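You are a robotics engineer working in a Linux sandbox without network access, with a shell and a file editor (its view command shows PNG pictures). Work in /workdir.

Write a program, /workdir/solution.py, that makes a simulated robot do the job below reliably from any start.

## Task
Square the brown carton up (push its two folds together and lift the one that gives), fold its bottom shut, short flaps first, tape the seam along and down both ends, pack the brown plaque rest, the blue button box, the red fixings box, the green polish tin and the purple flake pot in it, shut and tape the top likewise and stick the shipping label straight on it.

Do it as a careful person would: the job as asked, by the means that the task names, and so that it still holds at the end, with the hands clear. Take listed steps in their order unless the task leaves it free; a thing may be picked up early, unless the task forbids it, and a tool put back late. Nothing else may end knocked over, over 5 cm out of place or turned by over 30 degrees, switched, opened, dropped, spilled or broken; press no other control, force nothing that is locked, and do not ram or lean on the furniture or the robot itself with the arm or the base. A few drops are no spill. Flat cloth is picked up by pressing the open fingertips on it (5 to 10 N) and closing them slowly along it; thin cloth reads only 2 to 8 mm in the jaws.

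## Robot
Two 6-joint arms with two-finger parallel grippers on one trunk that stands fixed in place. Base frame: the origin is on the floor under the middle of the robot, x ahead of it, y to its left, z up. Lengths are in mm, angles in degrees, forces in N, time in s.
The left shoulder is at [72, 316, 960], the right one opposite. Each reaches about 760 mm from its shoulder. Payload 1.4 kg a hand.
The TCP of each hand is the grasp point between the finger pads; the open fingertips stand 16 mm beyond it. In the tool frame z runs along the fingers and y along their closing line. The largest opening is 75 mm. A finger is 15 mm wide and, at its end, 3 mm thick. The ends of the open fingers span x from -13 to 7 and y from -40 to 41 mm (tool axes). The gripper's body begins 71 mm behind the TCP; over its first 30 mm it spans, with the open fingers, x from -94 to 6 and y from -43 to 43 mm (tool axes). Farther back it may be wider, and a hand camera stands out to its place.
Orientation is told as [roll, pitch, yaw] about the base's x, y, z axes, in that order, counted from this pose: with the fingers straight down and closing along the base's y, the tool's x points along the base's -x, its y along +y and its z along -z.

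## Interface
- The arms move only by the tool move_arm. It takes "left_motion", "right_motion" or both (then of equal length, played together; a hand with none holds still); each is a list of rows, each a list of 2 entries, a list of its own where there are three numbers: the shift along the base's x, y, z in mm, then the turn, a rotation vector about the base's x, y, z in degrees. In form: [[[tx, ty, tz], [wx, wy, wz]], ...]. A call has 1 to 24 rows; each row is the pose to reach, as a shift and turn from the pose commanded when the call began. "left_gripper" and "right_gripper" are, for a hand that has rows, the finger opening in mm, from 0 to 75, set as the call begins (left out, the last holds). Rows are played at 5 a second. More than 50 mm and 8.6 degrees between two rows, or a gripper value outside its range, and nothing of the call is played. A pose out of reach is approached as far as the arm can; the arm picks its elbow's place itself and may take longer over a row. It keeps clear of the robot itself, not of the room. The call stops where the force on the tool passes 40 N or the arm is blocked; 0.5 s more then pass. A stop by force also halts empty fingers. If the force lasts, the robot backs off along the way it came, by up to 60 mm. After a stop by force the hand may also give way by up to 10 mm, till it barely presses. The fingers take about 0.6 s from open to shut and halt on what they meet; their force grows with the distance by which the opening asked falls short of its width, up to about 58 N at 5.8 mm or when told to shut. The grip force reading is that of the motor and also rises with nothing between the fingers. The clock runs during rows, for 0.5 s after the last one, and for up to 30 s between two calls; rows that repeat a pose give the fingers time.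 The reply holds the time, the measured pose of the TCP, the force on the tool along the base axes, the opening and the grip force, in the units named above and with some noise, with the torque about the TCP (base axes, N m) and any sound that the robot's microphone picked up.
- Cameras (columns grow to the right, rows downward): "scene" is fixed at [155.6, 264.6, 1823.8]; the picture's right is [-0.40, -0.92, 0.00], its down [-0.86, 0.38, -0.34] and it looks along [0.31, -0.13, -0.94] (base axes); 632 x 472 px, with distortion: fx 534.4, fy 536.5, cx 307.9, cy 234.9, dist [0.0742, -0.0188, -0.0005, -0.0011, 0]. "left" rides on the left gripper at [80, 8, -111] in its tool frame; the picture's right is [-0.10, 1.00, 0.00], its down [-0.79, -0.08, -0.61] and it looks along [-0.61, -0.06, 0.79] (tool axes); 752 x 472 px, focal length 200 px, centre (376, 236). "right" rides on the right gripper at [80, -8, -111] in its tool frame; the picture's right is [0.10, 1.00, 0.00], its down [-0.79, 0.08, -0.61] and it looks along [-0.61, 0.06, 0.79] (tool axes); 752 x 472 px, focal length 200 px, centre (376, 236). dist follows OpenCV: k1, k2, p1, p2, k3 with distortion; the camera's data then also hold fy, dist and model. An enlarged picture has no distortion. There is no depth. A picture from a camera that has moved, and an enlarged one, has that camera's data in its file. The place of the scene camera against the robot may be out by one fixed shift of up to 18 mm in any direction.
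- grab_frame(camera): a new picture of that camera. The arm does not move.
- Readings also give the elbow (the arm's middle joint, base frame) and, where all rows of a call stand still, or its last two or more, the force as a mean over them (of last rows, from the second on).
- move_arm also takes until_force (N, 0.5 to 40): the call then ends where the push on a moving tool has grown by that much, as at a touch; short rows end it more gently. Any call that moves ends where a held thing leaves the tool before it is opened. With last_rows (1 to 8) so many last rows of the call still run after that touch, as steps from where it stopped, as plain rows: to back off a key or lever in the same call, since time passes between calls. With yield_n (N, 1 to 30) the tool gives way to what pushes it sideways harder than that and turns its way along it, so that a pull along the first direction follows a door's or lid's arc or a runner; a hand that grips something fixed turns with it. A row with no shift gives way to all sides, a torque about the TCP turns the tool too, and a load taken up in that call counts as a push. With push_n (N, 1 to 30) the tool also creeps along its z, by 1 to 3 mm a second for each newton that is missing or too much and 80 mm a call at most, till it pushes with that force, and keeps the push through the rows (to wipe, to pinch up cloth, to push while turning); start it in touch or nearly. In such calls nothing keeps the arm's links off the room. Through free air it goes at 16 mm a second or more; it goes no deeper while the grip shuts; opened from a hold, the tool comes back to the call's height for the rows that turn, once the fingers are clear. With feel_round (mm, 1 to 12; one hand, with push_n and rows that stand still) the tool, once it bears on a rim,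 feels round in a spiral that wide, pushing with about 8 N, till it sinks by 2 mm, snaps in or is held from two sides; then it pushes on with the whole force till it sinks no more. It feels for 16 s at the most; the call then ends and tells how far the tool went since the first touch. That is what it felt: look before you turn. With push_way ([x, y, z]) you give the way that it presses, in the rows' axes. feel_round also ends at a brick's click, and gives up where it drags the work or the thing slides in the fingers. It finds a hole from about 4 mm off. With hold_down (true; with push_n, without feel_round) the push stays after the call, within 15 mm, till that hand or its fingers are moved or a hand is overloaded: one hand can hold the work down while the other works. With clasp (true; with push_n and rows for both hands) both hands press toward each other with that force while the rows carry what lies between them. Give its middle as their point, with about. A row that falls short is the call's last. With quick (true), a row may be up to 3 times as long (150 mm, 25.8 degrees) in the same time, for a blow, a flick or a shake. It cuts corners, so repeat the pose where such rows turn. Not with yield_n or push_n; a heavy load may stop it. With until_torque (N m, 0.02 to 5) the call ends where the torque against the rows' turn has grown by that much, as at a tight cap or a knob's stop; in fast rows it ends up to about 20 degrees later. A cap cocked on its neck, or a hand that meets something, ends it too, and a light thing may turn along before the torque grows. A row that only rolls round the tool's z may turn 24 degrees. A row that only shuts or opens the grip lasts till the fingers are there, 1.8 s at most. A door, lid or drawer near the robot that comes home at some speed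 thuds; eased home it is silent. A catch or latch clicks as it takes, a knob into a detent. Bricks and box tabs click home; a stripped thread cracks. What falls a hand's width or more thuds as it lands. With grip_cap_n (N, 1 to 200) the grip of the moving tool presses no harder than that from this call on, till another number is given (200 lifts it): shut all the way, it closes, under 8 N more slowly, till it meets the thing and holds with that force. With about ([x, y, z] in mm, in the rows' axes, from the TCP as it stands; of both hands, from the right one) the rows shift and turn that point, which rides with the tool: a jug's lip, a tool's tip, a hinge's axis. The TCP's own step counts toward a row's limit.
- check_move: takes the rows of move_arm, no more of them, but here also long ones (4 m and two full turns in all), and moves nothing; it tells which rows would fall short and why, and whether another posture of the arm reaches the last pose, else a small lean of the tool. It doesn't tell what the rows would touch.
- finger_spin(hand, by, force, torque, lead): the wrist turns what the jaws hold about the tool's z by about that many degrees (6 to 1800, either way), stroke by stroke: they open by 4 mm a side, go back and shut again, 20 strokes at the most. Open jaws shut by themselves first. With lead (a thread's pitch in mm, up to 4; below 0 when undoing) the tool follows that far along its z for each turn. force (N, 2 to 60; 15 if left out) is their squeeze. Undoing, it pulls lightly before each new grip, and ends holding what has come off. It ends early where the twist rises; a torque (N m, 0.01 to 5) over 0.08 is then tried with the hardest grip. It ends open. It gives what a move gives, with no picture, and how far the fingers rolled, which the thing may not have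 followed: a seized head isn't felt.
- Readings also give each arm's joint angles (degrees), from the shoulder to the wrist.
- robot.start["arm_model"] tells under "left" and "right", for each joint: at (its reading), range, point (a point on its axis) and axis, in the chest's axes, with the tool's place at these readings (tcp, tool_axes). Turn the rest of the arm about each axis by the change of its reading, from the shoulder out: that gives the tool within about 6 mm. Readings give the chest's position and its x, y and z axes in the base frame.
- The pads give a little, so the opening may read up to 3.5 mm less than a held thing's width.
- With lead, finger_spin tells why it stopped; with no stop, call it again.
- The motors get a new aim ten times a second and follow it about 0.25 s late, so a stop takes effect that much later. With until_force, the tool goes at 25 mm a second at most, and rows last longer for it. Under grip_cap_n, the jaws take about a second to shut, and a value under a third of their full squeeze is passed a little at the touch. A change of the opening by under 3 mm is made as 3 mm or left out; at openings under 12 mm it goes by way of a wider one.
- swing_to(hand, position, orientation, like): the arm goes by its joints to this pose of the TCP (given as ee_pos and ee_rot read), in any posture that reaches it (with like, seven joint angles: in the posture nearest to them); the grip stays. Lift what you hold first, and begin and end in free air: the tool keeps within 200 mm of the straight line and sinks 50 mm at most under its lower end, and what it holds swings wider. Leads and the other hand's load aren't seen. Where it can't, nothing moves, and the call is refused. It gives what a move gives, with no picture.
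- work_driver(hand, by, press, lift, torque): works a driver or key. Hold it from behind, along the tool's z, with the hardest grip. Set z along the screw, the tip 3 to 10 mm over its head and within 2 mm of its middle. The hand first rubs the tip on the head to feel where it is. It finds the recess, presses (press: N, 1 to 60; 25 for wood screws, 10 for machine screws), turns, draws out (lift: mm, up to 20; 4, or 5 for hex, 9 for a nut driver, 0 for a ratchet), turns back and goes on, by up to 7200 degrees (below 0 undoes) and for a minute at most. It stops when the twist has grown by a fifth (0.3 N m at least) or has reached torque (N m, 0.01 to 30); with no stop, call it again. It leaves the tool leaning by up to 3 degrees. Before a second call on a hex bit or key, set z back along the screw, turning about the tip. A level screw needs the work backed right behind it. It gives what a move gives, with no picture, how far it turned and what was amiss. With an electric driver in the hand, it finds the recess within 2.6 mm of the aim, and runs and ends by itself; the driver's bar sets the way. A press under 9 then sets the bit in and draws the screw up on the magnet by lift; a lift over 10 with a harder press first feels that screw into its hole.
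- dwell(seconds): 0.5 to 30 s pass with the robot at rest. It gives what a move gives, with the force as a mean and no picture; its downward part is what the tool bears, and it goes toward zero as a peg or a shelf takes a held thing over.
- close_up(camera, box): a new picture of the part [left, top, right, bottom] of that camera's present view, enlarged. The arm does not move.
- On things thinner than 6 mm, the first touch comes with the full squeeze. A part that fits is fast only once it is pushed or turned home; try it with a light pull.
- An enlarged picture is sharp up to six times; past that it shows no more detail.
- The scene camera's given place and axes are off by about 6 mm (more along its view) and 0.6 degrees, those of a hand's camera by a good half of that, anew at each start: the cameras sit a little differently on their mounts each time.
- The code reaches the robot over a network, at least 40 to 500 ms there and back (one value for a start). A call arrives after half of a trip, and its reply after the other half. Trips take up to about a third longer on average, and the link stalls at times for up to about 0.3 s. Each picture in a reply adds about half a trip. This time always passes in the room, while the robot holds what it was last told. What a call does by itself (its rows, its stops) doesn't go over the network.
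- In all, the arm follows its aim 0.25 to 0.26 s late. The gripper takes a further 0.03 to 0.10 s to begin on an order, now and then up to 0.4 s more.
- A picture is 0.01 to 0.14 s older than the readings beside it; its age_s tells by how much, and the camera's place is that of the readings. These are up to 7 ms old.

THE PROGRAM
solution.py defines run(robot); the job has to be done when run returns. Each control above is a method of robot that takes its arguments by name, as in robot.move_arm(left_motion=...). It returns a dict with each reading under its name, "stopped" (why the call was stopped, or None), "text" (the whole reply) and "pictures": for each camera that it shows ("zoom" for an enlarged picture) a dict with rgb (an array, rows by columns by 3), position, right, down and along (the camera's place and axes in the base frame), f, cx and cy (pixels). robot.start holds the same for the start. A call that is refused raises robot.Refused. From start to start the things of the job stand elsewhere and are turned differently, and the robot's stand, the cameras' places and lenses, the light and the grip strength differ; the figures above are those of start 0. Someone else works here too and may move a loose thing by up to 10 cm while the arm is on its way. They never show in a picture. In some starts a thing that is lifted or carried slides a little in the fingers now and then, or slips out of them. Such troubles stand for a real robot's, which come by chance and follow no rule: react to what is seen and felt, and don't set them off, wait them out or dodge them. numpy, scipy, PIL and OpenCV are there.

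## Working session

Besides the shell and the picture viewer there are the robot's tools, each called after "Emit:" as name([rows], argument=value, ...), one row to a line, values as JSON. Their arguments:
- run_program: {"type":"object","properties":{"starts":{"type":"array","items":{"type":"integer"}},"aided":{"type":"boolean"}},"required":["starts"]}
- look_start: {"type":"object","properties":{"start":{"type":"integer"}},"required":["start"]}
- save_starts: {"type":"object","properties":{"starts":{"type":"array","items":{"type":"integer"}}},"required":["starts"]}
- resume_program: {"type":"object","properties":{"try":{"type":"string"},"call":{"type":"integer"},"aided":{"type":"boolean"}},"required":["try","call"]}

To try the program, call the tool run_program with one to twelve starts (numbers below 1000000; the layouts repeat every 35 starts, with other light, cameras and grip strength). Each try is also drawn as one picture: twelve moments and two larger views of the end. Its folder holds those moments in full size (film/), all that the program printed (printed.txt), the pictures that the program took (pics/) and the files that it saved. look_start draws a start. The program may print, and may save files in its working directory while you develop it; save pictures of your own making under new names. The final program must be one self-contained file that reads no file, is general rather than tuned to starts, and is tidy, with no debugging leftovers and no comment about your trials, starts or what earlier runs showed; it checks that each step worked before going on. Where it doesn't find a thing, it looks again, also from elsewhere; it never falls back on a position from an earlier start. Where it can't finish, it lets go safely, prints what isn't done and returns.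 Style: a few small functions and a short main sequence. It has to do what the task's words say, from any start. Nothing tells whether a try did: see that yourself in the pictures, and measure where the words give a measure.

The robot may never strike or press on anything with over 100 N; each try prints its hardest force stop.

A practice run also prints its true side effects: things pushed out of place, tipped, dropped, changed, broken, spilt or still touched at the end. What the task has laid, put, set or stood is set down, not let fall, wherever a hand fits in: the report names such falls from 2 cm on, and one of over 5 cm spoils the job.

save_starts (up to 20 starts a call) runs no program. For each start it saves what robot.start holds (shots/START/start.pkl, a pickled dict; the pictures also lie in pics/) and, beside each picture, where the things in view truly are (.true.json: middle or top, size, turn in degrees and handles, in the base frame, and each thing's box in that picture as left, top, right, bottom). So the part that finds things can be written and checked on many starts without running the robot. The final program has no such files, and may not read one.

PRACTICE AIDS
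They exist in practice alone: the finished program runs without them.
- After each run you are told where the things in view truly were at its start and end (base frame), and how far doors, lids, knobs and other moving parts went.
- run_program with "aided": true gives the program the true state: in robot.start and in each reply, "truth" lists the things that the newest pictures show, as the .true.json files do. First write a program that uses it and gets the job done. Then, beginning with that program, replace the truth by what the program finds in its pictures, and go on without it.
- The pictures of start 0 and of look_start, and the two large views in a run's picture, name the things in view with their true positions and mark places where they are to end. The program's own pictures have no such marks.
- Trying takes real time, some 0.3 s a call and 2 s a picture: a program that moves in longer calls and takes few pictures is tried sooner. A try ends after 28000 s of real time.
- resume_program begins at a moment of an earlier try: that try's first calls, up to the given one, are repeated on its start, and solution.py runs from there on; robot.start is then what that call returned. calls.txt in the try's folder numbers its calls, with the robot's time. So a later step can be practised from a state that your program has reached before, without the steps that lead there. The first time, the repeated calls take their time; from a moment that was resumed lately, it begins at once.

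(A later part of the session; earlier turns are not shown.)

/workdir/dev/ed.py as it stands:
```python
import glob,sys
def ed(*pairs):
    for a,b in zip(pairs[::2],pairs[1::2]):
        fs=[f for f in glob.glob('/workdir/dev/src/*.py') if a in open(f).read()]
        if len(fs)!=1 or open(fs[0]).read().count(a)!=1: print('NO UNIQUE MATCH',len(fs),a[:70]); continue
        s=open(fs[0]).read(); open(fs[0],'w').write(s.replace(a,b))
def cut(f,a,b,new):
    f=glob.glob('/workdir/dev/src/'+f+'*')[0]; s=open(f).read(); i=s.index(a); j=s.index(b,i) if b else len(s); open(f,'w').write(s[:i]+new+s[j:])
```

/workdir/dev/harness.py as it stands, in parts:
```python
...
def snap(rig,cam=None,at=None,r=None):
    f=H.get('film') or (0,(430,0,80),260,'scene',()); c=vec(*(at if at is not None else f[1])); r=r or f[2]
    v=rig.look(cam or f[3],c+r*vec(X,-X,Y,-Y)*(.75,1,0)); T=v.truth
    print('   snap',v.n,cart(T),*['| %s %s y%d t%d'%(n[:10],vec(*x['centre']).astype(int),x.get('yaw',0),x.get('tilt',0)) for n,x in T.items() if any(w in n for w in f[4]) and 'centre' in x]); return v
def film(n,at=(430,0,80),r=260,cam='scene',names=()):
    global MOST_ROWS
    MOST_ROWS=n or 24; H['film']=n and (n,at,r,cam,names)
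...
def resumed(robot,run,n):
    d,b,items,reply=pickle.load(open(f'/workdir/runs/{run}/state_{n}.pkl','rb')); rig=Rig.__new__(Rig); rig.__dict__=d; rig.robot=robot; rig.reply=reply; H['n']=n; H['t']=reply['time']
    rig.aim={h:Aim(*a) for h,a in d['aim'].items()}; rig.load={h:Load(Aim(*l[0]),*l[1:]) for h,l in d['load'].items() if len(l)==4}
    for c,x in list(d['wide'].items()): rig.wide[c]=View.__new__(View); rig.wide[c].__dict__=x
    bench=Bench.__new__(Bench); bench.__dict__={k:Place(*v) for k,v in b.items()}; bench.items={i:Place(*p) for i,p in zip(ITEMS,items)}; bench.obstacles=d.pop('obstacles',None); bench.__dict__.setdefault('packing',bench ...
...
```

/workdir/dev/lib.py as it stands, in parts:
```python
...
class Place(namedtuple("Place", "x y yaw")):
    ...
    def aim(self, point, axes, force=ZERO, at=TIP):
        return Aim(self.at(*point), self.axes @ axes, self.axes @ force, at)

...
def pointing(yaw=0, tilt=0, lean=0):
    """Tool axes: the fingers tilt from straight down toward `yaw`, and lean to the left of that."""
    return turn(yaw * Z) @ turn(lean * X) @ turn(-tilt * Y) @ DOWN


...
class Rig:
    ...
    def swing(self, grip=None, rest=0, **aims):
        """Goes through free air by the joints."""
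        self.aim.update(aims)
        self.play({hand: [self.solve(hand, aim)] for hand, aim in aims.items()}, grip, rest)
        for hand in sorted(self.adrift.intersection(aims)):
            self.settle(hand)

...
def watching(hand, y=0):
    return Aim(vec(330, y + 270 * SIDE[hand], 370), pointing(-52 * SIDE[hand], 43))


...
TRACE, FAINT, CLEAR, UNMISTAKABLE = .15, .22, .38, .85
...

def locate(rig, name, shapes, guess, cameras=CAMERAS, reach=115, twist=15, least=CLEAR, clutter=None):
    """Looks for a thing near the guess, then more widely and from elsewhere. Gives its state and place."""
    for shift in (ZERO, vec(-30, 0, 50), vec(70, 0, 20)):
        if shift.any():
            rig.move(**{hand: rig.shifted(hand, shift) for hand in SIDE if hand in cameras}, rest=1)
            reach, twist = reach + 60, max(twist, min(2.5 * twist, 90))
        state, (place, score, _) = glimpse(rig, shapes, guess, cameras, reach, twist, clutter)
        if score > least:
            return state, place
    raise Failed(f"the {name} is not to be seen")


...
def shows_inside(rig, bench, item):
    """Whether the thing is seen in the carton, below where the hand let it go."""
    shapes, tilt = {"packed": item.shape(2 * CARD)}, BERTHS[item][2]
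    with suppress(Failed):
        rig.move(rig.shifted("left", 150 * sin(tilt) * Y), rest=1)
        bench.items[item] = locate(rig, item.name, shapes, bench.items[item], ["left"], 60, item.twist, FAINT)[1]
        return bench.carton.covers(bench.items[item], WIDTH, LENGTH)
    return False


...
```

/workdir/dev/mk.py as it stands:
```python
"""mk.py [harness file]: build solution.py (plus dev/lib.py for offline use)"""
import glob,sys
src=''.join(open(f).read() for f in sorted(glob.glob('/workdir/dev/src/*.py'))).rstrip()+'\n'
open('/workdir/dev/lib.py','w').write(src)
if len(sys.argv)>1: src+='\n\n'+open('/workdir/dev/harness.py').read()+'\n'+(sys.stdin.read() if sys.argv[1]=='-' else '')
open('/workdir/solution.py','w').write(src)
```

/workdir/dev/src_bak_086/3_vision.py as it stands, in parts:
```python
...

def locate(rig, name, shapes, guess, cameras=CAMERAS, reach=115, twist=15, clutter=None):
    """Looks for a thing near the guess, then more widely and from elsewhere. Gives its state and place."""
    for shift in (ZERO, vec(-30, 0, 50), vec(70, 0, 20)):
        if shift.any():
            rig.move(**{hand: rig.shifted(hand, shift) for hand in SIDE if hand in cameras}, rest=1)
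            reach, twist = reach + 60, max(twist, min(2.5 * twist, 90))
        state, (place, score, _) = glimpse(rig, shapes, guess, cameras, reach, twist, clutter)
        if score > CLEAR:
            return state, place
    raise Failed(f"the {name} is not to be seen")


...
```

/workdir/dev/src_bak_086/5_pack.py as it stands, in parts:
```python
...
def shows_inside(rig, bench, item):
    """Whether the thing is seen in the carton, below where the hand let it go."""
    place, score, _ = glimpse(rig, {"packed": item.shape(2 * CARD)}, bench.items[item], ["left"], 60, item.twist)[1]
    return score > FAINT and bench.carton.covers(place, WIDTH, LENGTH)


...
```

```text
truly, at the start (base frame, mm): brown carton middle [428.0, 80.0, 742.0], turned -85.0 degrees; brown plaque rest middle [417.0, 469.0, 767.0], turned 58.0 degrees; brown carton inside top [383.0, 76.0, 828.0], turned -85.0 degrees; blue button box middle [598.0, 305.0, 769.0], turned 58.0 degrees; red fixings box middle [570.0, 422.0, 770.0], turned 58.0 degrees; green polish tin middle [460.0, 396.0, 766.0], turned 58.0 degrees; purple flake pot middle [512.0, 334.0, 774.0], turned 58.0 degrees; shipping label middle [463.0, -480.0, 830.0], turned -92.0 degrees; brown carton back bottom flap middle [350.0, -98.0, 752.0], turned to 0.0 degrees (shut 90.0, open 0.0); brown carton front bottom flap middle [334.0, 71.0, 742.0], turned to 0.0 degrees (shut 90.0, open 0.0); brown carton left bottom flap middle [335.0, 106.0, 749.0], turned to 0.0 degrees (shut 90.0, open 0.0); brown carton right bottom flap middle [357.0, -133.0, 745.0], turned to -0.0 degrees (shut 90.0, open 0.0); brown carton back wall middle [444.0, -89.0, 752.0], turned to 178.0 degrees (shut 90.0, open 0.0); brown carton left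 wall middle [424.0, 115.0, 749.0], turned to 2.0 degrees (shut 90.0, open 0.0); brown carton right wall middle [447.0, -124.0, 745.0], turned to 2.0 degrees (shut 90.0, open 0.0); brown carton back top flap middle [537.0, -80.0, 752.0], turned to 0.0 degrees (shut 90.0, open 0.0)
truly, at the end (base frame, mm): brown carton middle [467.0, -142.0, 792.0], turned -170.0 degrees; brown carton inside top [452.0, -56.0, 748.0], turned -170.0 degrees; blue button box middle [505.0, -20.0, 761.0], turned -171.0 degrees; shipping label middle [463.0, -95.0, 845.0], turned -80.0 degrees; brown carton right top flap middle [374.0, -70.0, 839.0], turned to 90.0 degrees (shut 90.0, open 0.0); brown carton front top flap middle [459.0, -99.0, 843.0], turned to 90.3 degrees (shut 90.0, open 0.0); brown carton right wall middle [331.0, -77.0, 792.0], turned to 89.7 degrees (shut 90.0, open 0.0); red tape gun middle [514.0, -327.0, 784.0], turned -4.0 degrees; brown carton back top flap middle [444.0, -13.0, 843.0], turned to 90.2 degrees (shut 90.0, open 0.0); label feeder middle [489.0, -481.0, 792.0], turned -92.0 degrees; brown carton back wall middle [436.0, 29.0, 792.0], turned to 90.3 degrees (shut 90.0, open 0.0); brown carton left top flap middle [529.0, -43.0, 839.0], turned to 90.0 degrees (shut 90.0, open 0.0); packing board middle [510.0, -410.0, 747.0], turned -92.0 degrees; order board middle [522.0, 392.0, 747.0], turned 58.0 degrees; brown carton front bottom flap middle [459.0, -99.0, 742.0], turned to 90.0 degrees (shut 90.0, open 0.0)
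truly, parts that move: brown carton back bottom flap turns from 90 (shut) to 0 (open) degrees: 0 at the start, -1.5 to 90.3 on the way, 90 at the end; brown carton front bottom flap turns from 90 (shut) to 0 (open) degrees: 0 at the start, -1.5 to 90.3 on the way, 90 at the end; brown carton left bottom flap turns from 90 (shut) to 0 (open) degrees: 0 at the start, 0 to 145.9 on the way, 89.7 at the end; brown carton right bottom flap turns from 90 (shut) to 0 (open) degrees: -0 at the start, -0 to 143.7 on the way, 89.7 at the end; brown carton back wall turns from 90 (shut) to 0 (open) degrees: 178 at the start, 45 to 178 on the way, 90.3 at the end; brown carton left wall turns from 90 (shut) to 0 (open) degrees: 2 at the start, 2 to 118.2 on the way, 89.7 at the end; brown carton right wall turns from 90 (shut) to 0 (open) degrees: 2 at the start, 2 to 135 on the way, 89.7 at the end; brown carton back top flap turns from 90 (shut) to 0 (open) degrees: 0 at the start, 0 to 90.3 on the way, 90.2 at the end

start 65: the program ran to its end; ended at 840 s after 405 calls; force stops 0; side effects: none; picture: runs/087_start65/film.png
truly, at the start (base frame, mm): brown plaque rest middle [627.0, 360.0, 767.0], turned -135.0 degrees; brown carton inside top [371.0, 133.0, 828.0], turned -101.0 degrees; blue button box middle [489.0, 561.0, 769.0], turned -135.0 degrees; red fixings box middle [489.0, 441.0, 770.0], turned -135.0 degrees; green polish tin middle [602.0, 441.0, 766.0], turned -135.0 degrees; purple flake pot middle [565.0, 513.0, 774.0], turned -135.0 degrees; shipping label middle [393.0, -410.0, 830.0], turned -91.0 degrees; label feeder middle [419.0, -410.0, 792.0], turned -91.0 degrees; packing board middle [439.0, -338.0, 747.0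], turned -91.0 degrees; red tape gun middle [439.0, -253.0, 784.0], turned -1.0 degrees; brown carton right wall middle [375.0, -77.0, 745.0], turned to 2.0 degrees (shut 90.0, open 0.0); brown carton right bottom flap middle [287.0, -60.0, 745.0], turned to -0.0 degrees (shut 90.0, open 0.0); brown carton right top flap middle [464.0, -95.0, 745.0], turned to -0.0 degrees (shut 90.0, open 0.0); brown carton back wall middle [382.0, -43.0, 752.0], turned to 178.0 degrees (shut 90.0, open 0.0); brown carton back bottom flap middle [290.0, -25.0, 752.0], turned to 0.0 degrees (shut 90.0, open 0.0); brown carton back top flap middle [474.0, -61.0, 752.0], turned to 0.0 degrees (shut 90.0, open 0.0)
truly, at the end (base frame, mm): brown carton middle [476.0, -117.0, 792.0], turned -167.0 degrees; brown carton inside top [457.0, -32.0, 748.0], turned -167.0 degrees; shipping label middle [469.0, -73.0, 845.0], turned -77.0 degrees; brown carton right top flap middle [380.0, -49.0, 839.0], turned to 90.0 degrees (shut 90.0, open 0.0); brown carton front top flap middle [467.0, -74.0, 843.0], turned to 90.3 degrees (shut 90.0, open 0.0); red tape gun middle [437.0, -254.0, 784.0], turned -3.0 degrees; label feeder middle [419.0, -410.0, 792.0], turned -91.0 degrees; brown carton right wall middle [338.0, -59.0, 792.0], turned to 89.8 degrees (shut 90.0, open 0.0); packing board middle [439.0, -338.0, 747.0], turned -91.0 degrees; brown carton back top flap middle [447.0, 11.0, 843.0], turned to 90.2 degrees (shut 90.0, open 0.0); brown carton left top flap middle [533.0, -15.0, 839.0], turned to 90.0 degrees (shut 90.0, open 0.0); brown carton back wall middle [437.0, 53.0, 792.0], turned to 90.2 degrees (shut 90.0, open 0.0); brown carton front bottom flap middle [467.0,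 -74.0, 742.0], turned to 90.0 degrees (shut 90.0, open 0.0)
truly, parts that move: brown carton right wall turns from 90 (shut) to 0 (open) degrees: 2 at the start, 2 to 135 on the way, 89.8 at the end; brown carton right bottom flap turns from 90 (shut) to 0 (open) degrees: -0 at the start, -0 to 145.3 on the way, 89.7 at the end; brown carton right top flap turns from 90 (shut) to 0 (open) degrees: -0 at the start, -72.5 to 135.2 on the way, 90 at the end; brown carton back wall turns from 90 (shut) to 0 (open) degrees: 178 at the start, 45 to 178 on the way, 90.2 at the end; brown carton back bottom flap turns from 90 (shut) to 0 (open) degrees: 0 at the start, 0 to 90.3 on the way, 90 at the end; brown carton back top flap turns from 90 (shut) to 0 (open) degrees: 0 at the start, -0.5 to 90.3 on the way, 90.2 at the end; brown carton left wall turns from 90 (shut) to 0 (open) degrees: 2 at the start, 2 to 135 on the way, 89.8 at the end; brown carton left top flap turns from 90 (shut) to 0 (open) degrees: 0 at the start, -79 to 137.2 on the way, 90 at the end

start 66: the program ran to its end; ended at 840 s after 398 calls; force stops 0; side effects: none; picture: runs/087_start66/film.png
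truly, at the start (base frame, mm): brown carton middle [346.0, 83.0, 742.0], turned -93.0 degrees; brown plaque rest middle [409.0, 523.0, 767.0], turned 41.0 degrees; brown carton inside top [302.0, 85.0, 828.0], turned -93.0 degrees; blue button box middle [533.0, 313.0, 769.0], turned 41.0 degrees; red fixings box middle [541.0, 433.0, 770.0], turned 41.0 degrees; green polish tin middle [428.0, 440.0, 766.0], turned 41.0 degrees; purple flake pot middle [460.0, 366.0, 774.0], turned 41.0 degrees; shipping label middle [358.0, -428.0, 830.0], turned -88.0 degrees; brown carton back bottom flap middle [243.0, -82.0, 752.0], turned to 0.0 degrees (shut 90.0, open 0.0); brown carton back wall middle [337.0, -87.0, 752.0], turned to 178.0 degrees (shut 90.0, open 0.0); brown carton front bottom flap middle [252.0, 88.0, 742.0], turned to 0.0 degrees (shut 90.0, open 0.0); brown carton left bottom flap middle [258.0, 123.0, 749.0], turned to 0.0 degrees (shut 90.0, open 0.0); brown carton left wall middle [348.0, 118.0, 749.0], turned to 2.0 degrees (shut 90.0, open 0.0); brown carton back top flap middle [430.0, -92.0, 752.0], turned to 0.0 degrees (shut 90.0, open 0.0); brown carton front top flap middle [440.0, 77.0, 742.0], turned to 0.0 degrees (shut 90.0, open 0.0); brown carton left top flap middle [438.0, 113.0, 749.0], turned to 0.0 degrees (shut 90.0, open 0.0)
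truly, at the end (base frame, mm): brown carton middle [469.0, -131.0, 792.0], turned -169.0 degrees; brown carton inside top [452.0, -46.0, 748.0], turned -169.0 degrees; blue button box middle [505.0, -11.0, 761.0], turned -170.0 degrees; shipping label middle [458.0, -86.0, 845.0], turned -80.0 degrees; red tape gun middle [391.0, -271.0, 784.0], turned 0.0 degrees; brown carton right top flap middle [375.0, -61.0, 839.0], turned to 90.0 degrees (shut 90.0, open 0.0); brown carton front top flap middle [461.0, -89.0, 843.0], turned to 90.3 degrees (shut 90.0, open 0.0); label feeder middle [384.0, -428.0, 792.0], turned -88.0 degrees; brown carton right wall middle [332.0, -69.0, 792.0], turned to 89.8 degrees (shut 90.0, open 0.0); packing board middle [401.0, -355.0, 747.0], turned -88.0 degrees; brown carton back top flap middle [444.0, -3.0, 843.0], turned to 90.2 degrees (shut 90.0, open 0.0); brown carton left top flap middle [529.0, -31.0, 839.0], turned to 90.0 degrees (shut 90.0, open 0.0); order board middle [487.0, 419.0, 747.0], turned 41.0 degrees; brown carton back wall middle [435.0, 39.0, 792.0], turned to 90.2 degrees (shut 90.0, open 0.0); brown carton front bottom flap middle [461.0, -89.0, 742.0], turned to 90.0 degrees (shut 90.0, open 0.0)
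truly, parts that move: brown carton back bottom flap turns from 90 (shut) to 0 (open) degrees: 0 at the start, 0 to 90.3 on the way, 90 at the end; brown carton back wall turns from 90 (shut) to 0 (open) degrees: 178 at the start, 45 to 178 on the way, 90.2 at the end; brown carton front bottom flap turns from 90 (shut) to 0 (open) degrees: 0 at the start, 0 to 90.3 on the way, 90 at the end; brown carton left bottom flap turns from 90 (shut) to 0 (open) degrees: 0 at the start, 0 to 142.2 on the way, 89.7 at the end; brown carton left wall turns from 90 (shut) to 0 (open) degrees: 2 at the start, 2 to 135 on the way, 89.8 at the end; brown carton back top flap turns from 90 (shut) to 0 (open) degrees: 0 at the start, -0.2 to 90.3 on the way, 90.2 at the end; brown carton front top flap turns from 90 (shut) to 0 (open) degrees: 0 at the start, -6.5 to 90.3 on the way, 90.3 at the end; brown carton left top flap turns from 90 (shut) to 0 (open) degrees: 0 at the start, -75.5 to 137.2 on the way, 90 at the end

start 67: the program ran to its end; ended at 968 s after 479 calls; force stops 0; side effects: none; picture: runs/087_start67/film.png
truly, at the start (base frame, mm): brown plaque rest middle [462.0, 581.0, 767.0], turned 34.0 degrees; brown carton inside top [432.0, 125.0, 828.0], turned -90.0 degrees; blue button box middle [560.0, 357.0, 769.0], turned 34.0 degrees; red fixings box middle [582.0, 475.0, 770.0], turned 34.0 degrees; green polish tin middle [471.0, 497.0, 766.0], turned 34.0 degrees; purple flake pot middle [494.0, 419.0, 774.0], turned 34.0 degrees; shipping label middle [457.0, -417.0, 830.0], turned -90.0 degrees; brown carton back bottom flap middle [383.0, -45.0, 752.0], turned to 0.0 degrees (shut 90.0, open 0.0); brown carton right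 bottom flap middle [387.0, -80.0, 745.0], turned to -0.0 degrees (shut 90.0, open 0.0); brown carton front bottom flap middle [383.0, 125.0, 742.0], turned to 0.0 degrees (shut 90.0, open 0.0); brown carton left bottom flap middle [387.0, 160.0, 749.0], turned to 0.0 degrees (shut 90.0, open 0.0); brown carton back wall middle [477.0, -45.0, 752.0], turned to 178.0 degrees (shut 90.0, open 0.0); brown carton left wall middle [477.0, 160.0, 749.0], turned to 2.0 degrees (shut 90.0, open 0.0); brown carton back top flap middle [571.0, -45.0, 752.0], turned to 0.0 degrees (shut 90.0, open 0.0); brown carton front top flap middle [571.0, 125.0, 742.0], turned to 0.0 degrees (shut 90.0, open 0.0); red tape gun middle [500.0, -260.0, 784.0], turned 0.0 degrees
truly, at the end (base frame, mm): brown carton middle [467.0, -111.0, 792.0], turned -165.0 degrees; brown carton inside top [445.0, -27.0, 748.0], turned -165.0 degrees; shipping label middle [449.0, -63.0, 845.0], turned -74.0 degrees; brown carton right top flap middle [369.0, -47.0, 839.0], turned to 90.0 degrees (shut 90.0, open 0.0); brown carton front top flap middle [456.0, -69.0, 843.0], turned to 90.3 degrees (shut 90.0, open 0.0); brown carton right wall middle [327.0, -58.0, 792.0], turned to 89.9 degrees (shut 90.0, open 0.0); red tape gun middle [499.0, -261.0, 784.0], turned -2.0 degrees; label feeder middle [483.0, -417.0, 792.0], turned -90.0 degrees; brown carton back top flap middle [433.0, 15.0, 843.0], turned to 90.2 degrees (shut 90.0, open 0.0); packing board middle [502.0, -345.0, 747.0], turned -90.0 degrees; brown carton back wall middle [422.0, 57.0, 792.0], turned to 90.1 degrees (shut 90.0, open 0.0); brown carton left top flap middle [521.0, -7.0, 839.0], turned to 90.0 degrees (shut 90.0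, open 0.0); brown carton front bottom flap middle [456.0, -69.0, 742.0], turned to 90.0 degrees (shut 90.0, open 0.0)
truly, parts that move: brown carton back bottom flap turns from 90 (shut) to 0 (open) degrees: 0 at the start, 0 to 90.3 on the way, 90 at the end; brown carton right bottom flap turns from 90 (shut) to 0 (open) degrees: -0 at the start, -0 to 146.9 on the way, 89.7 at the end; brown carton front bottom flap turns from 90 (shut) to 0 (open) degrees: 0 at the start, 0 to 90.3 on the way, 90 at the end; brown carton left bottom flap turns from 90 (shut) to 0 (open) degrees: 0 at the start, 0 to 144.5 on the way, 89.7 at the end; brown carton back wall turns from 90 (shut) to 0 (open) degrees: 178 at the start, 45 to 178 on the way, 90.1 at the end; brown carton left wall turns from 90 (shut) to 0 (open) degrees: 2 at the start, 2 to 135 on the way, 89.9 at the end; brown carton back top flap turns from 90 (shut) to 0 (open) degrees: 0 at the start, -0.4 to 90.3 on the way, 90.2 at the end; brown carton front top flap turns from 90 (shut) to 0 (open) degrees: 0 at the start, -5.9 to 90.3 on the way, 90.3 at the end

start 69: the program ran to its end; ended at 889 s after 434 calls; force stops 0; side effects: none; picture: runs/087_start69/film.png
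truly, at the start (base frame, mm): brown plaque rest middle [386.0, 360.0, 767.0], turned 124.0 degrees; brown carton inside top [452.0, 118.0, 828.0], turned -95.0 degrees; blue button box middle [610.0, 457.0, 769.0], turned 124.0 degrees; red fixings box middle [492.0, 480.0, 770.0], turned 124.0 degrees; green polish tin middle [470.0, 369.0, 766.0], turned 124.0 degrees; purple flake pot middle [548.0, 391.0, 774.0], turned 124.0 degrees; shipping label middle [460.0, -412.0, 830.0], turned -85.0 degrees; brown carton back bottom flap middle [388.0, -47.0, 752.0], turned to 0.0 degrees (shut 90.0, open 0.0); brown carton front bottom flap middle [403.0, 122.0, 742.0], turned to 0.0 degrees (shut 90.0, open 0.0); brown carton back wall middle [481.0, -56.0, 752.0], turned to 178.0 degrees (shut 90.0, open 0.0); brown carton left bottom flap middle [410.0, 156.0, 749.0], turned to 0.0 degrees (shut 90.0, open 0.0); order board middle [499.0, 424.0, 747.0], turned 124.0 degrees; brown carton left wall middle [499.0, 149.0, 749.0], turned to 2.0 degrees (shut 90.0, open 0.0); brown carton back top flap middle [575.0, -64.0, 752.0], turned to 0.0 degrees (shut 90.0, open 0.0); red tape gun middle [490.0, -252.0, 784.0], turned 5.0 degrees; brown carton front top flap middle [590.0, 106.0, 742.0], turned to 0.0 degrees (shut 90.0, open 0.0)
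truly, at the end (base frame, mm): brown carton middle [473.0, -117.0, 792.0], turned -165.0 degrees; brown carton inside top [451.0, -33.0, 748.0], turned -165.0 degrees; shipping label middle [452.0, -71.0, 845.0], turned -75.0 degrees; brown carton right top flap middle [374.0, -53.0, 839.0], turned to 90.0 degrees (shut 90.0, open 0.0); brown carton front top flap middle [462.0, -75.0, 843.0], turned to 90.2 degrees (shut 90.0, open 0.0); brown carton right wall middle [333.0, -64.0, 792.0], turned to 89.9 degrees (shut 90.0, open 0.0); red tape gun middle [486.0, -251.0, 784.0], turned 3.0 degrees; brown carton back top flap middle [439.0, 9.0, 843.0], turned to 90.2 degrees (shut 90.0, open 0.0); label feeder middle [485.0, -410.0, 792.0], turned -85.0 degrees; brown carton left top flap middle [526.0, -12.0, 839.0], turned to 90.0 degrees (shut 90.0, open 0.0); packing board middle [499.0, -337.0, 747.0], turned -85.0 degrees; brown carton back wall middle [428.0, 51.0, 792.0], turned to 90.1 degrees (shut 90.0, open 0.0); brown carton front bottom flap middle [462.0, -75.0, 742.0], turned to 90.0 degrees (shut 90.0, open 0.0); order board middle [499.0, 424.0, 747.0], turned 124.0 degrees
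truly, parts that move: brown carton back bottom flap turns from 90 (shut) to 0 (open) degrees: 0 at the start, 0 to 90.3 on the way, 90 at the end; brown carton front bottom flap turns from 90 (shut) to 0 (open) degrees: 0 at the start, 0 to 90.3 on the way, 90 at the end; brown carton back wall turns from 90 (shut) to 0 (open) degrees: 178 at the start, 45 to 178 on the way, 90.1 at the end; brown carton left bottom flap turns from 90 (shut) to 0 (open) degrees: 0 at the start, 0 to 143 on the way, 89.7 at the end; brown carton left wall turns from 90 (shut) to 0 (open) degrees: 2 at the start, 2 to 124.5 on the way, 89.9 at the end; brown carton back top flap turns from 90 (shut) to 0 (open) degrees: 0 at the start, -1.1 to 90.3 on the way, 90.2 at the end; brown carton front top flap turns from 90 (shut) to 0 (open) degrees: 0 at the start, -6.5 to 90.3 on the way, 90.2 at the end; brown carton left top flap turns from 90 (shut) to 0 (open) degrees: 0 at the start, -77.9 to 137.2 on the way, 90 at the end

start 70: the program ran to its end; ended at 896 s after 414 calls; force stops 0; side effects: none; picture: runs/087_start70/film.png
truly, at the start (base frame, mm): brown carton middle [487.0, 133.0, 742.0], turned -90.0 degrees; brown plaque rest middle [453.0, 527.0, 767.0], turned 67.0 degrees; brown carton inside top [442.0, 133.0, 828.0], turned -90.0 degrees; blue button box middle [656.0, 390.0, 769.0], turned 67.0 degrees; red fixings box middle [612.0, 502.0, 770.0], turned 67.0 degrees; green polish tin middle [506.0, 460.0, 766.0], turned 67.0 degrees; purple flake pot middle [567.0, 407.0, 774.0], turned 67.0 degrees; shipping label middle [465.0, -407.0, 830.0], turned -88.0 degrees; brown carton back bottom flap middle [394.0, -37.0, 752.0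], turned to 0.0 degrees (shut 90.0, open 0.0); brown carton front bottom flap middle [393.0, 133.0, 742.0], turned to 0.0 degrees (shut 90.0, open 0.0); brown carton back wall middle [488.0, -37.0, 752.0], turned to 178.0 degrees (shut 90.0, open 0.0); brown carton left bottom flap middle [396.0, 168.0, 749.0], turned to 0.0 degrees (shut 90.0, open 0.0); brown carton left wall middle [486.0, 168.0, 749.0], turned to 2.0 degrees (shut 90.0, open 0.0); brown carton back top flap middle [582.0, -36.0, 752.0], turned to 0.0 degrees (shut 90.0, open 0.0); red tape gun middle [502.0, -248.0, 784.0], turned 2.0 degrees; brown carton front top flap middle [580.0, 134.0, 742.0], turned to 0.0 degrees (shut 90.0, open 0.0)
truly, at the end (base frame, mm): brown carton middle [459.0, -137.0, 792.0], turned -172.0 degrees; brown carton inside top [447.0, -51.0, 748.0], turned -172.0 degrees; blue button box middle [510.0, -14.0, 761.0], turned -173.0 degrees; shipping label middle [448.0, -91.0, 845.0], turned -82.0 degrees; brown carton right top flap middle [369.0, -62.0, 839.0], turned to 90.0 degrees (shut 90.0, open 0.0); brown carton front top flap middle [453.0, -94.0, 843.0], turned to 90.2 degrees (shut 90.0, open 0.0); brown carton right wall middle [326.0, -67.0, 792.0], turned to 89.8 degrees (shut 90.0, open 0.0); brown carton back top flap middle [441.0, -8.0, 843.0], turned to 90.2 degrees (shut 90.0, open 0.0); red tape gun middle [501.0, -248.0, 784.0], turned 0.0 degrees; brown carton left top flap middle [525.0, -40.0, 839.0], turned to 90.0 degrees (shut 90.0, open 0.0); label feeder middle [491.0, -406.0, 792.0], turned -88.0 degrees; brown carton front bottom flap middle [453.0, -94.0, 742.0], turned to 90.0 degrees (shut 90.0, open 0.0); packing board middle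 [507.0, -333.0, 747.0], turned -88.0 degrees; brown carton back wall middle [435.0, 35.0, 792.0], turned to 90.2 degrees (shut 90.0, open 0.0)
truly, parts that move: brown carton back bottom flap turns from 90 (shut) to 0 (open) degrees: 0 at the start, -1.5 to 90.3 on the way, 90 at the end; brown carton front bottom flap turns from 90 (shut) to 0 (open) degrees: 0 at the start, -1.5 to 90.3 on the way, 90 at the end; brown carton back wall turns from 90 (shut) to 0 (open) degrees: 178 at the start, 45 to 178 on the way, 90.2 at the end; brown carton left bottom flap turns from 90 (shut) to 0 (open) degrees: 0 at the start, 0 to 145.1 on the way, 89.7 at the end; brown carton left wall turns from 90 (shut) to 0 (open) degrees: 2 at the start, 2 to 120.8 on the way, 89.8 at the end; brown carton back top flap turns from 90 (shut) to 0 (open) degrees: 0 at the start, -0.3 to 90.3 on the way, 90.2 at the end; brown carton front top flap turns from 90 (shut) to 0 (open) degrees: 0 at the start, -7.2 to 90.3 on the way, 90.2 at the end; brown carton left top flap turns from 90 (shut) to 0 (open) degrees: 0 at the start, -77.5 to 137.2 on the way, 90 at the end
```

```bash
cd /workdir; ./L 'EXC|Giving|Backing|labelled|leant|thud|INSIDE.*False|TAPED.*False|STILL.*False' | cut -c1-200; ./T; for n in brown blue red green purple; do echo $n $(./L "SEE.* $n.* packed" | grep -o ' s[0-9.]*' | sort); done
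```

```text
## 087_start56
The carton is packed, taped and labelled.
## 087_start57
Backing off: stopped in row 6 (right hand): the held thing left the tool; the commanded pose is now the measured one
  STILL 321 False
The carton is packed, taped and labelled.
## 087_start58
The carton is packed, taped and labelled.
## 087_start60
The carton is packed, taped and labelled.
## 087_start61
The carton is packed, taped and labelled.
## 087_start63
The carton is packed, taped and labelled.
## 087_start64
  STILL 266 False
The carton is packed, taped and labelled.
## 087_start65
The carton is packed, taped and labelled.
## 087_start66
The carton is packed, taped and labelled.
## 087_start67
Backing off: stopped in row 5 (left hand): the held thing left the tool; the commanded pose is now the measured one
  INSIDE 322 False
The carton is packed, taped and labelled.
## 087_start69
The carton is packed, taped and labelled.
## 087_start70
The carton is packed, taped and labelled.
00:01:34
56 138: - - r r - r - r rS - - - | 170  90 [452.4 -39.4 -78.6] 0.73 
56 369: - - rS r - r - r rS - - - | 401  90 [451.4 -37.3 -78.3] 0.86 
57 131: L | 162  50 [459.8  77.8 -84. ] 0.79 
57 178: - - r r - r - r rS - - - | 210  90 [449.9 -45.  -79.5] 0.85 
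57 392: - - rS r - r - r rS - - - | 424  90 [447.8 -45.8 -75.7] 0.92 
58 130: - - r r - r - r S - - - | 162  90 [445.9 -47.5 -79.8] 0.98 
58 337: - - rS r - r - r rS - - - | 369  90 [442.9 -42.5 -76.6] 0.87 
60 124: - - r r - r - r rS - - - | 156  90 [436.3 -45.  -76.9] 1.06 
60 338: - - rS r - r - r rS - - - | 370  90 [436.7 -41.9 -77.7] 1.07 
61 123: - - r r - r - r rS - - - | 155  90 [447.2 -45.  -76.9] 1.18 
61 337: - - rS r - r - r rS - - - | 369  90 [445.  -38.6 -76.9] 1.06 
63 131: - - r r - r - r rS - - - | 163  90 [447.8 -44.7 -79.1] 1.04 
63 352: - - rS r - r - r rS - - - | 384  90 [445.9 -45.3 -78.3] 1.22 
64 123: - - r r r r - r rS - - - | 155  90 [445.1 -46.8 -78.6] 0.91 
64 337: - - rS r - r - r rS - - - | 369  90 [445.6 -44.7 -78.6] 0.93 
65 131: - - r r - r - r rS - - - | 163  90 [449.  -43.7 -78.2] 0.74 
65 345: - - rS r - r - r rS - - - | 377  90 [448.4 -42.  -78.2] 0.74 
66 124: - - r r - r - r rS - - - | 156  90 [445.6 -47.2 -77.7] 0.84 
66 338: - - rS r - r - r rS - - - | 370  90 [446.6 -41.3 -78.8] 0.71 
67 152: - - r r - r - r rS - - - | 184  90 [448.5 -42.2 -79.2] 0.92 
67 419: - - rS r - r - r rS - - - | 451  90 [446.8 -43.2 -77. ] 0.98 
69 145: - - r r - r - r rS - - - | 177  90 [445.9 -45.3 -78.6] 0.82 
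69 374: - - rS r - r - r rS - - - | 406  90 [448.1 -48.4 -76.5] 1.07 
70 130: - - r r - r - r rS - - - | 162  90 [452.4 -45.4 -78.5] 0.87 
70 354: - - rS r - r - r rS - - - | 386  90 [451.5 -43.4 -81.3] 1.13 
brown s0.50 s0.69 s0.73 s0.74 s0.75 s0.80 s0.87 s0.89 s0.91 s0.93 s0.99 s1.11
blue s0.78 s0.80 s0.81 s0.81 s0.86 s0.88 s0.88 s0.96 s0.97 s0.98 s1.02 s1.07 s1.18
red s0.79 s0.82 s0.88 s0.88 s0.89 s0.91 s0.95 s0.98 s1.03 s1.04 s1.14 s1.15
green s0.50 s0.59 s0.64 s0.71 s0.72 s0.74 s0.76 s0.77 s0.79 s0.83 s0.88 s0.90
purple s0.56 s0.61 s0.61 s0.62 s0.63 s0.63 s0.66 s0.67 s0.68 s0.72 s0.73 s0.96
```

```bash
cd /workdir; ./G 087_start57 112 166 210; echo; ./G 087_start67 305 345 210
```

```text
SEE 114 t276 carton 0 [448.4 -45.6 -76. ] off [3.4 -0.6 5. ] s0.73 cpu1
 . 115 t282 slide:1023 l [417 64 115] e[-5 4 -5] F[0 0 2] w0 r [470 -154 120] e[-4 -3 0] F[-1 0 1] w0
 . 116 t284 slide:1024 l [432 42 121] e[1 0 1] F[1 0 2] w0 r [461 -134 118] e[2 -1 -2] F[4 -1 0] w0
 . 117 t286 slide:1025 l [431 86 184] e[8 -6 4] F[0 0 -1] w0 r [471 -179 180] e[4 3 0] F[0 0 -1] w0
 . 118 t289 stand_back:598 l [332 304 369] e[2 3 -1] F[2 0 0] w0 r [332 -237 372] e[2 2 2] F[1 0 2] w0
SEE 121 t289 carton 0 [451.8 -45. -78.7] off [6.8 0. 2.3] s0.69 cpu1
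== 121 t289 real 493 fold_long_flaps
 . 122 t294 fold_long_flaps:1106 l [425 57 245] e[-6 0 0] F[-3 2 -1] w0 r [468 -149 242] e[-4 -3 -3] F[5 -1 1] w0
 . 123 t296 fold_long_flaps:1107 l [432 21 241] e[-7 0 -2] F[-5 8 1] w0 r [460 -112 239] e[-5 -2 -4] F[4 -8 2] w0
 . 124 t298 fold_long_flaps:1109 l [434 10 235] e[-5 -5 -5] F[-2 6 4] w0 r [459 -99 233] e[-5 6 -7] F[3 -7 4] w0
 . 125 t300 fold_long_flaps:1109 l [434 6 233] e[-6 -9 -7] F[-2 7 5] w0 r [456 -93 229] e[-7 12 -11] F[-1 -7 2] w0
 . 126 t302 fold_long_flaps:1114 l [439 -17 186] e[-7 0 -5] F[-2 4 11] w0 r [453 -74 187] e[-4 -2 -4] F[0 -4 10] w0
 . 127 t311 fold_long_flaps:1115
 . 128 t313 fold_long_flaps:1116 l [441 -56 184] e[-3 -1 -8] F[-1 4 17] w0
 . 129 t317 fold_long_flaps:1117 r [330 -314 370] e[0 1 0] F[1 -1 1] w0
SEE 131 t317 carton 90 [449.6 -44.4 -80.8] off [-2.2 0.6 -2.1] s0.77 cpu1
== 131 t317 real 535 take_gun
 . 132 t322 home_in:815 r [374 -265 214] e[-3 0 0] F[-2 0 0] w55
SEE 133 t322 tape gun at rest [432.7 -252. -3.4] off [-0.7 0. 1.7] s0.84 cpu1
 . 134 t325 approach_gun:1144 r [375 -266 110] e[-2 1 1] F[-1 -1 0] w55
SEE 135 t325 tape gun at rest [431.3 -252.6 -3.6] off [-1.4 -0.7 -0.3] s0.66 cpu0
 STILL 135 True
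 . 136 t328 grip_gun:1151 r [375 -266 45] e[-1 0 1] F[-1 1 1] w55
 . 137 t330 grip_gun:1152 r [376 -267 45] e[-1 0 1] F[0 0 2] w22
 HANDLE 138 seat None
 NOTE 139 ['stopped in row 6 (right hand): the held thing left the tool; the commanded pose is now the measured one']
 . 139 t333 lift_gun:1157 r [387 -267 183] e[10 0 -61] F[0 1 0] w0
Backing off: stopped in row 6 (right hand): the held thing left the tool; the commanded pose is now the measured one
 . 140 t334 draw_back:424 r [385 -265 246] e[7 1 -2] F[1 -1 0] w0
 . 141 t336 draw_back:424 l [436 -17 220] e[4 0 -4] F[1 -2 -1] w0
== 141 t336 real 568 lay_gun_down
 . 142 t339 lay_gun_down:1193 l [330 270 364] e[0 0 -6] F[2 -1 0] w55 r [325 -244 370] e[2 2 0] F[-2 -1 -2] w55
SEE 146 t341 tape gun at rest [450.6 -246.5 3.1] off [17.9 5.5 6.4] s0.98 cpu9
 . 147 t353 home_in:815 r [395 -269 215] e[-2 -1 1] F[-1 1 1] w55
SEE 148 t353 tape gun at rest [448.6 -245.8 3.1] off [-2. 0.7 0. ] s0.83 cpu1
 . 149 t356 approach_gun:1144 r [392 -267 110] e[-2 -1 1] F[0 0 2] w55
SEE 150 t356 tape gun at rest [448.6 -244.4 3.2] off [0. 1.4 0.2] s0.66 cpu0
 STILL 150 True
 . 151 t358 grip_gun:1151 r [393 -267 45] e[-2 0 1] F[1 0 1] w55
 . 152 t360 grip_gun:1152 r [395 -266 45] e[0 1 1] F[1 0 5] w22
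 . 153 t363 lift_gun:1157 r [395 -266 246] e[0 0 2] F[2 0 -5] w22
 . 154 t364 put_back:390 r [441 -261 250] e[1 1 6] F[-4 0 -5] w22
 . 155 t369 put_back:391 r [374 -267 51] e[-3 0 5] F[0 1 -3] w22
 . 156 t370 put_back:393 r [375 -266 46] e[-2 0 2] F[-3 1 2] w22
 . 157 t372 put_back:394 r [377 -267 44] e[0 0 0] F[0 1 0] w55
 . 158 t374 put_back:395 r [381 -266 214] e[4 1 0] F[2 -1 1] w55
 . 159 t377 stand_back:598 l [331 303 369] e[1 2 -1] F[0 -2 -3] w55 r [332 -240 370] e[2 -1 0] F[1 1 1] w55
SEE 162 t377 carton 50 [459.8 77.8 -84. ] off [10.2 122.2 -3.2] s0.79 cpu2
== 162 t377 real 632 bring
 . 163 t384 slide:1023 l [445 188 118] e[-4 2 -2] F[1 0 2] w0 r [470 -33 119] e[-1 -3 -1] F[-1 0 1] w0
 . 164 t388 slide:1024 l [429 42 121] e[-3 0 1] F[0 1 2] w0 r [460 -132 120] e[2 0 0] F[0 0 0] w0
 . 165 t390 slide:1025 l [425 89 181] e[1 -3 1] F[-1 0 -2] w0 r [467 -179 178] e[1 2 -2] F[0 1 -2] w0
 . 166 t393 stand_back:598 l [331 303 368] e[1 1 -2] F[1 -1 -1] w0 r [331 -237 372] e[1 2 2] F[1 1 2] w0

 . 305 t621 put_item:1384 l [445 29 244] e[3 -3 -3] F[1 0 -1] w51
 . 306 t622 shows_inside:1391 l [443 31 245] e[1 -2 -2] F[0 0 -1] w51
SEE 307 t622 brown plaque rest packed [466.4 30.5 91.2] off [19.3 1.7 59.3] s0.93 cpu1
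 INSIDE 307 True
 . 308 t626 stand_back:598 l [333 274 371] e[3 3 1] F[1 1 2] w51 r [329 -269 370] e[-1 0 0] F[0 0 0] w0
SEE 311 t626 carton -40 [422. 2.5 0.4] off [-0.7 0. 0. ] s0.81 cpu2
== 311 t626 real 1002 take_item
 . 312 t631 home_in:815 l [578 334 30] e[-1 -2 0] F[-5 0 -1] w75
SEE 313 t631 blue button box at rest [578.7 335.2 31.6] off [0.7 0. 0. ] s0.95 cpu1
 . 314 t635 take_item:1360 l [578 336 99] e[-1 1 2] F[-1 -1 1] w75
SEE 315 t635 blue button box at rest [583.5 335.9 31.6] off [4.7 0.7 0. ] s0.67 cpu1
 STILL 315 True
 . 316 t638 take_item:1364 l [579 336 37] e[1 1 4] F[-1 0 1] w75
 . 317 t641 take_item:1365 l [581 336 35] e[2 0 2] F[5 1 5] w57
 NOTE 318 ['stopped in row 5 (left hand): the held thing left the tool; the commanded pose is now the measured one']
 . 318 t643 put_item:1379 l [579 336 203] e[0 0 -40] F[3 0 -1] w38
Backing off: stopped in row 5 (left hand): the held thing left the tool; the commanded pose is now the measured one
 . 319 t644 draw_back:424 r [309 -298 405] e[1 -2 -1] F[1 0 -2] w0
 . 320 t645 draw_back:424 l [566 337 244] e[2 0 -2] F[5 1 2] w0
 . 321 t646 shows_inside:1391 l [566 318 247] e[2 -1 0] F[-1 0 0] w0
SEE 322 t646 blue button box packed [582.6 335. 31.6] off [0.7 -0.7 0. ] s0.81 cpu1
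 INSIDE 322 False
 . 323 t650 stand_back:598 l [332 272 369] e[2 1 -1] F[1 0 1] w0 r [328 -268 370] e[-2 1 0] F[0 1 1] w0
SEE 328 t652 carton -40 [422. 1.2 0.4] off [0. -1.3 0. ] s0.83 cpu2
== 328 t652 real 1036 take_item
 . 329 t657 home_in:815 l [578 333 29] e[-4 -2 -1] F[-4 -1 -1] w75
SEE 330 t657 blue button box at rest [579.4 333.5 32.4] off [-3.2 -1.5 0.8] s0.98 cpu1
 . 331 t661 take_item:1360 l [577 334 100] e[-2 0 2] F[0 0 2] w75
SEE 332 t661 blue button box at rest [582.2 334.2 32.4] off [2.8 0.7 0. ] s0.63 cpu1
 STILL 332 True
 . 333 t664 take_item:1364 l [579 334 35] e[0 0 2] F[-1 0 1] w75
 . 334 t667 take_item:1365 l [580 333 33] e[0 -1 1] F[0 -1 1] w57
 . 335 t669 put_item:1379 l [579 335 238] e[0 1 -4] F[2 0 -1] w57
 . 336 t673 put_item:1380 l [408 50 247] e[-1 -4 -3] F[3 -4 1] w57
 . 337 t675 put_item:1381 l [398 57 64] e[0 3 3] F[0 -1 0] w57
 . 338 t678 put_item:1382 l [398 58 29] e[0 2 7] F[1 -2 11] w56
 . 339 t679 put_item:1383 l [398 57 24] e[0 1 2] F[-2 3 0] w65
 . 340 t682 put_item:1384 l [411 53 244] e[1 -3 -3] F[0 1 0] w65
 . 341 t683 shows_inside:1391 l [411 37 249] e[1 -1 2] F[-4 3 -2] w65
SEE 342 t683 blue button box packed [399.3 56.7 92.4] off [-12.7 3.8 60. ] s0.88 cpu1
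 INSIDE 342 True
 . 343 t686 stand_back:598 l [332 272 369] e[2 1 -1] F[1 0 2] w65 r [329 -269 370] e[-1 0 0] F[-1 0 0] w0
```

```bash
cd /workdir/dev; python - <<'E'
from ed import *
ed('60, item.twist, FAINT)[1]','60, item.twist)[1]',
'reach=115, twist=15, least=CLEAR, clutter=None):','reach=115, twist=15, clutter=None):',
'        if score > least:\n            return state','        if score > CLEAR:\n            return state')
E
python mk.py - <<'E'
def main(robot):
    rig,bench=resumed(robot,'087_start57',141)
    film(1,(440,20,180),230); snap(rig)
    rig.swing(grip=55, rest=2, left=watching("left"), right=bench.gun.aim((-110, 0, 370), pointing(0, 25)))
E
```

```text
(no output)
```

Emit:
resume_program(try="087_start57", call=141, aided=true)

```text
start 57: the program ran to its end; ended at 356 s after 29 calls; force stops 0; side effects: none; picture: runs/088_start57/film.png
truly, at the start (base frame, mm): brown plaque rest middle [563.0, 353.0, 767.0], turned -121.0 degrees; brown carton inside top [435.0, 100.0, 828.0], turned -84.0 degrees; blue button box middle [379.0, 514.0, 769.0], turned -121.0 degrees; red fixings box middle [409.0, 398.0, 770.0], turned -121.0 degrees; green polish tin middle [519.0, 426.0, 766.0], turned -121.0 degrees; purple flake pot middle [465.0, 486.0, 774.0], turned -121.0 degrees; shipping label middle [396.0, -411.0, 830.0], turned -93.0 degrees; brown carton back bottom flap middle [403.0, -74.0, 752.0], turned to 0.0 degrees (shut 90.0, open 0.0); brown carton front bottom flap middle [386.0, 95.0, 742.0], turned to 0.0 degrees (shut 90.0, open 0.0); brown carton left bottom flap middle [386.0, 130.0, 749.0], turned to 0.0 degrees (shut 90.0, open 0.0); brown carton back wall middle [497.0, -65.0, 752.0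], turned to 178.0 degrees (shut 90.0, open 0.0); brown carton left wall middle [476.0, 139.0, 749.0], turned to 2.0 degrees (shut 90.0, open 0.0); red tape gun middle [449.0, -257.0, 784.0], turned -3.0 degrees; brown carton back top flap middle [590.0, -55.0, 752.0], turned to 0.0 degrees (shut 90.0, open 0.0); order board middle [456.0, 428.0, 747.0], turned -121.0 degrees; brown carton front top flap middle [573.0, 114.0, 742.0], turned to 0.0 degrees (shut 90.0, open 0.0)
truly, at the end (base frame, mm): brown carton middle [464.0, 168.0, 876.0], turned -174.0 degrees; brown plaque rest middle [563.0, 353.0, 767.0], turned -121.0 degrees; brown carton inside top [473.0, 82.0, 921.0], turned -174.0 degrees; blue button box middle [379.0, 514.0, 769.0], turned -121.0 degrees; red fixings box middle [409.0, 398.0, 770.0], turned -121.0 degrees; green polish tin middle [519.0, 426.0, 766.0], turned -121.0 degrees; purple flake pot middle [465.0, 486.0, 774.0], turned -121.0 degrees; shipping label middle [396.0, -411.0, 830.0], turned -93.0 degrees; brown carton front bottom flap middle [468.0, 134.0, 953.0], turned to 52.5 degrees (shut 90.0, open 0.0); brown carton right bottom flap middle [392.0, 72.0, 924.0], turned to 89.1 degrees (shut 90.0, open 0.0); brown carton right wall middle [349.0, 69.0, 876.0], turned to 87.7 degrees (shut 90.0, open 0.0); brown carton back bottom flap middle [473.0, 24.0, 959.0], turned to 42.7 degrees (shut 90.0, open 0.0); brown carton left bottom flap middle [548.0, 92.0, 924.0], turned to 89.2 degrees (shut 90.0, open 0.0); brown carton back wall middle [476.0, -5.0, 876.0], turned to 92.3 degrees (shut 90.0, open 0.0); red tape gun middle [467.0, -249.0, 784.0], turned 3.0 degrees; brown carton front top flap middle [464.0, 167.0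, 783.0], turned to 1.9 degrees (shut 90.0, open 0.0)
truly, parts that move: brown carton back bottom flap turns from 90 (shut) to 0 (open) degrees: 0 at the start, 0 to 90.3 on the way, 42.7 at the end; brown carton front bottom flap turns from 90 (shut) to 0 (open) degrees: 0 at the start, 0 to 90.3 on the way, 52.5 at the end; brown carton left bottom flap turns from 90 (shut) to 0 (open) degrees: 0 at the start, 0 to 145.1 on the way, 89.2 at the end; brown carton back wall turns from 90 (shut) to 0 (open) degrees: 178 at the start, 45 to 178 on the way, 92.3 at the end; brown carton left wall turns from 90 (shut) to 0 (open) degrees: 2 at the start, 2 to 135 on the way, 87.7 at the end; brown carton back top flap turns from 90 (shut) to 0 (open) degrees: 0 at the start, -0.7 to 3.4 on the way, -0.3 at the end; brown carton front top flap turns from 90 (shut) to 0 (open) degrees: 0 at the start, -1.8 to 2.6 on the way, 1.9 at the end; brown carton left top flap turns from 90 (shut) to 0 (open) degrees: 0 at the start, 0 to 1.3 on the way, 1.1 at the end
```

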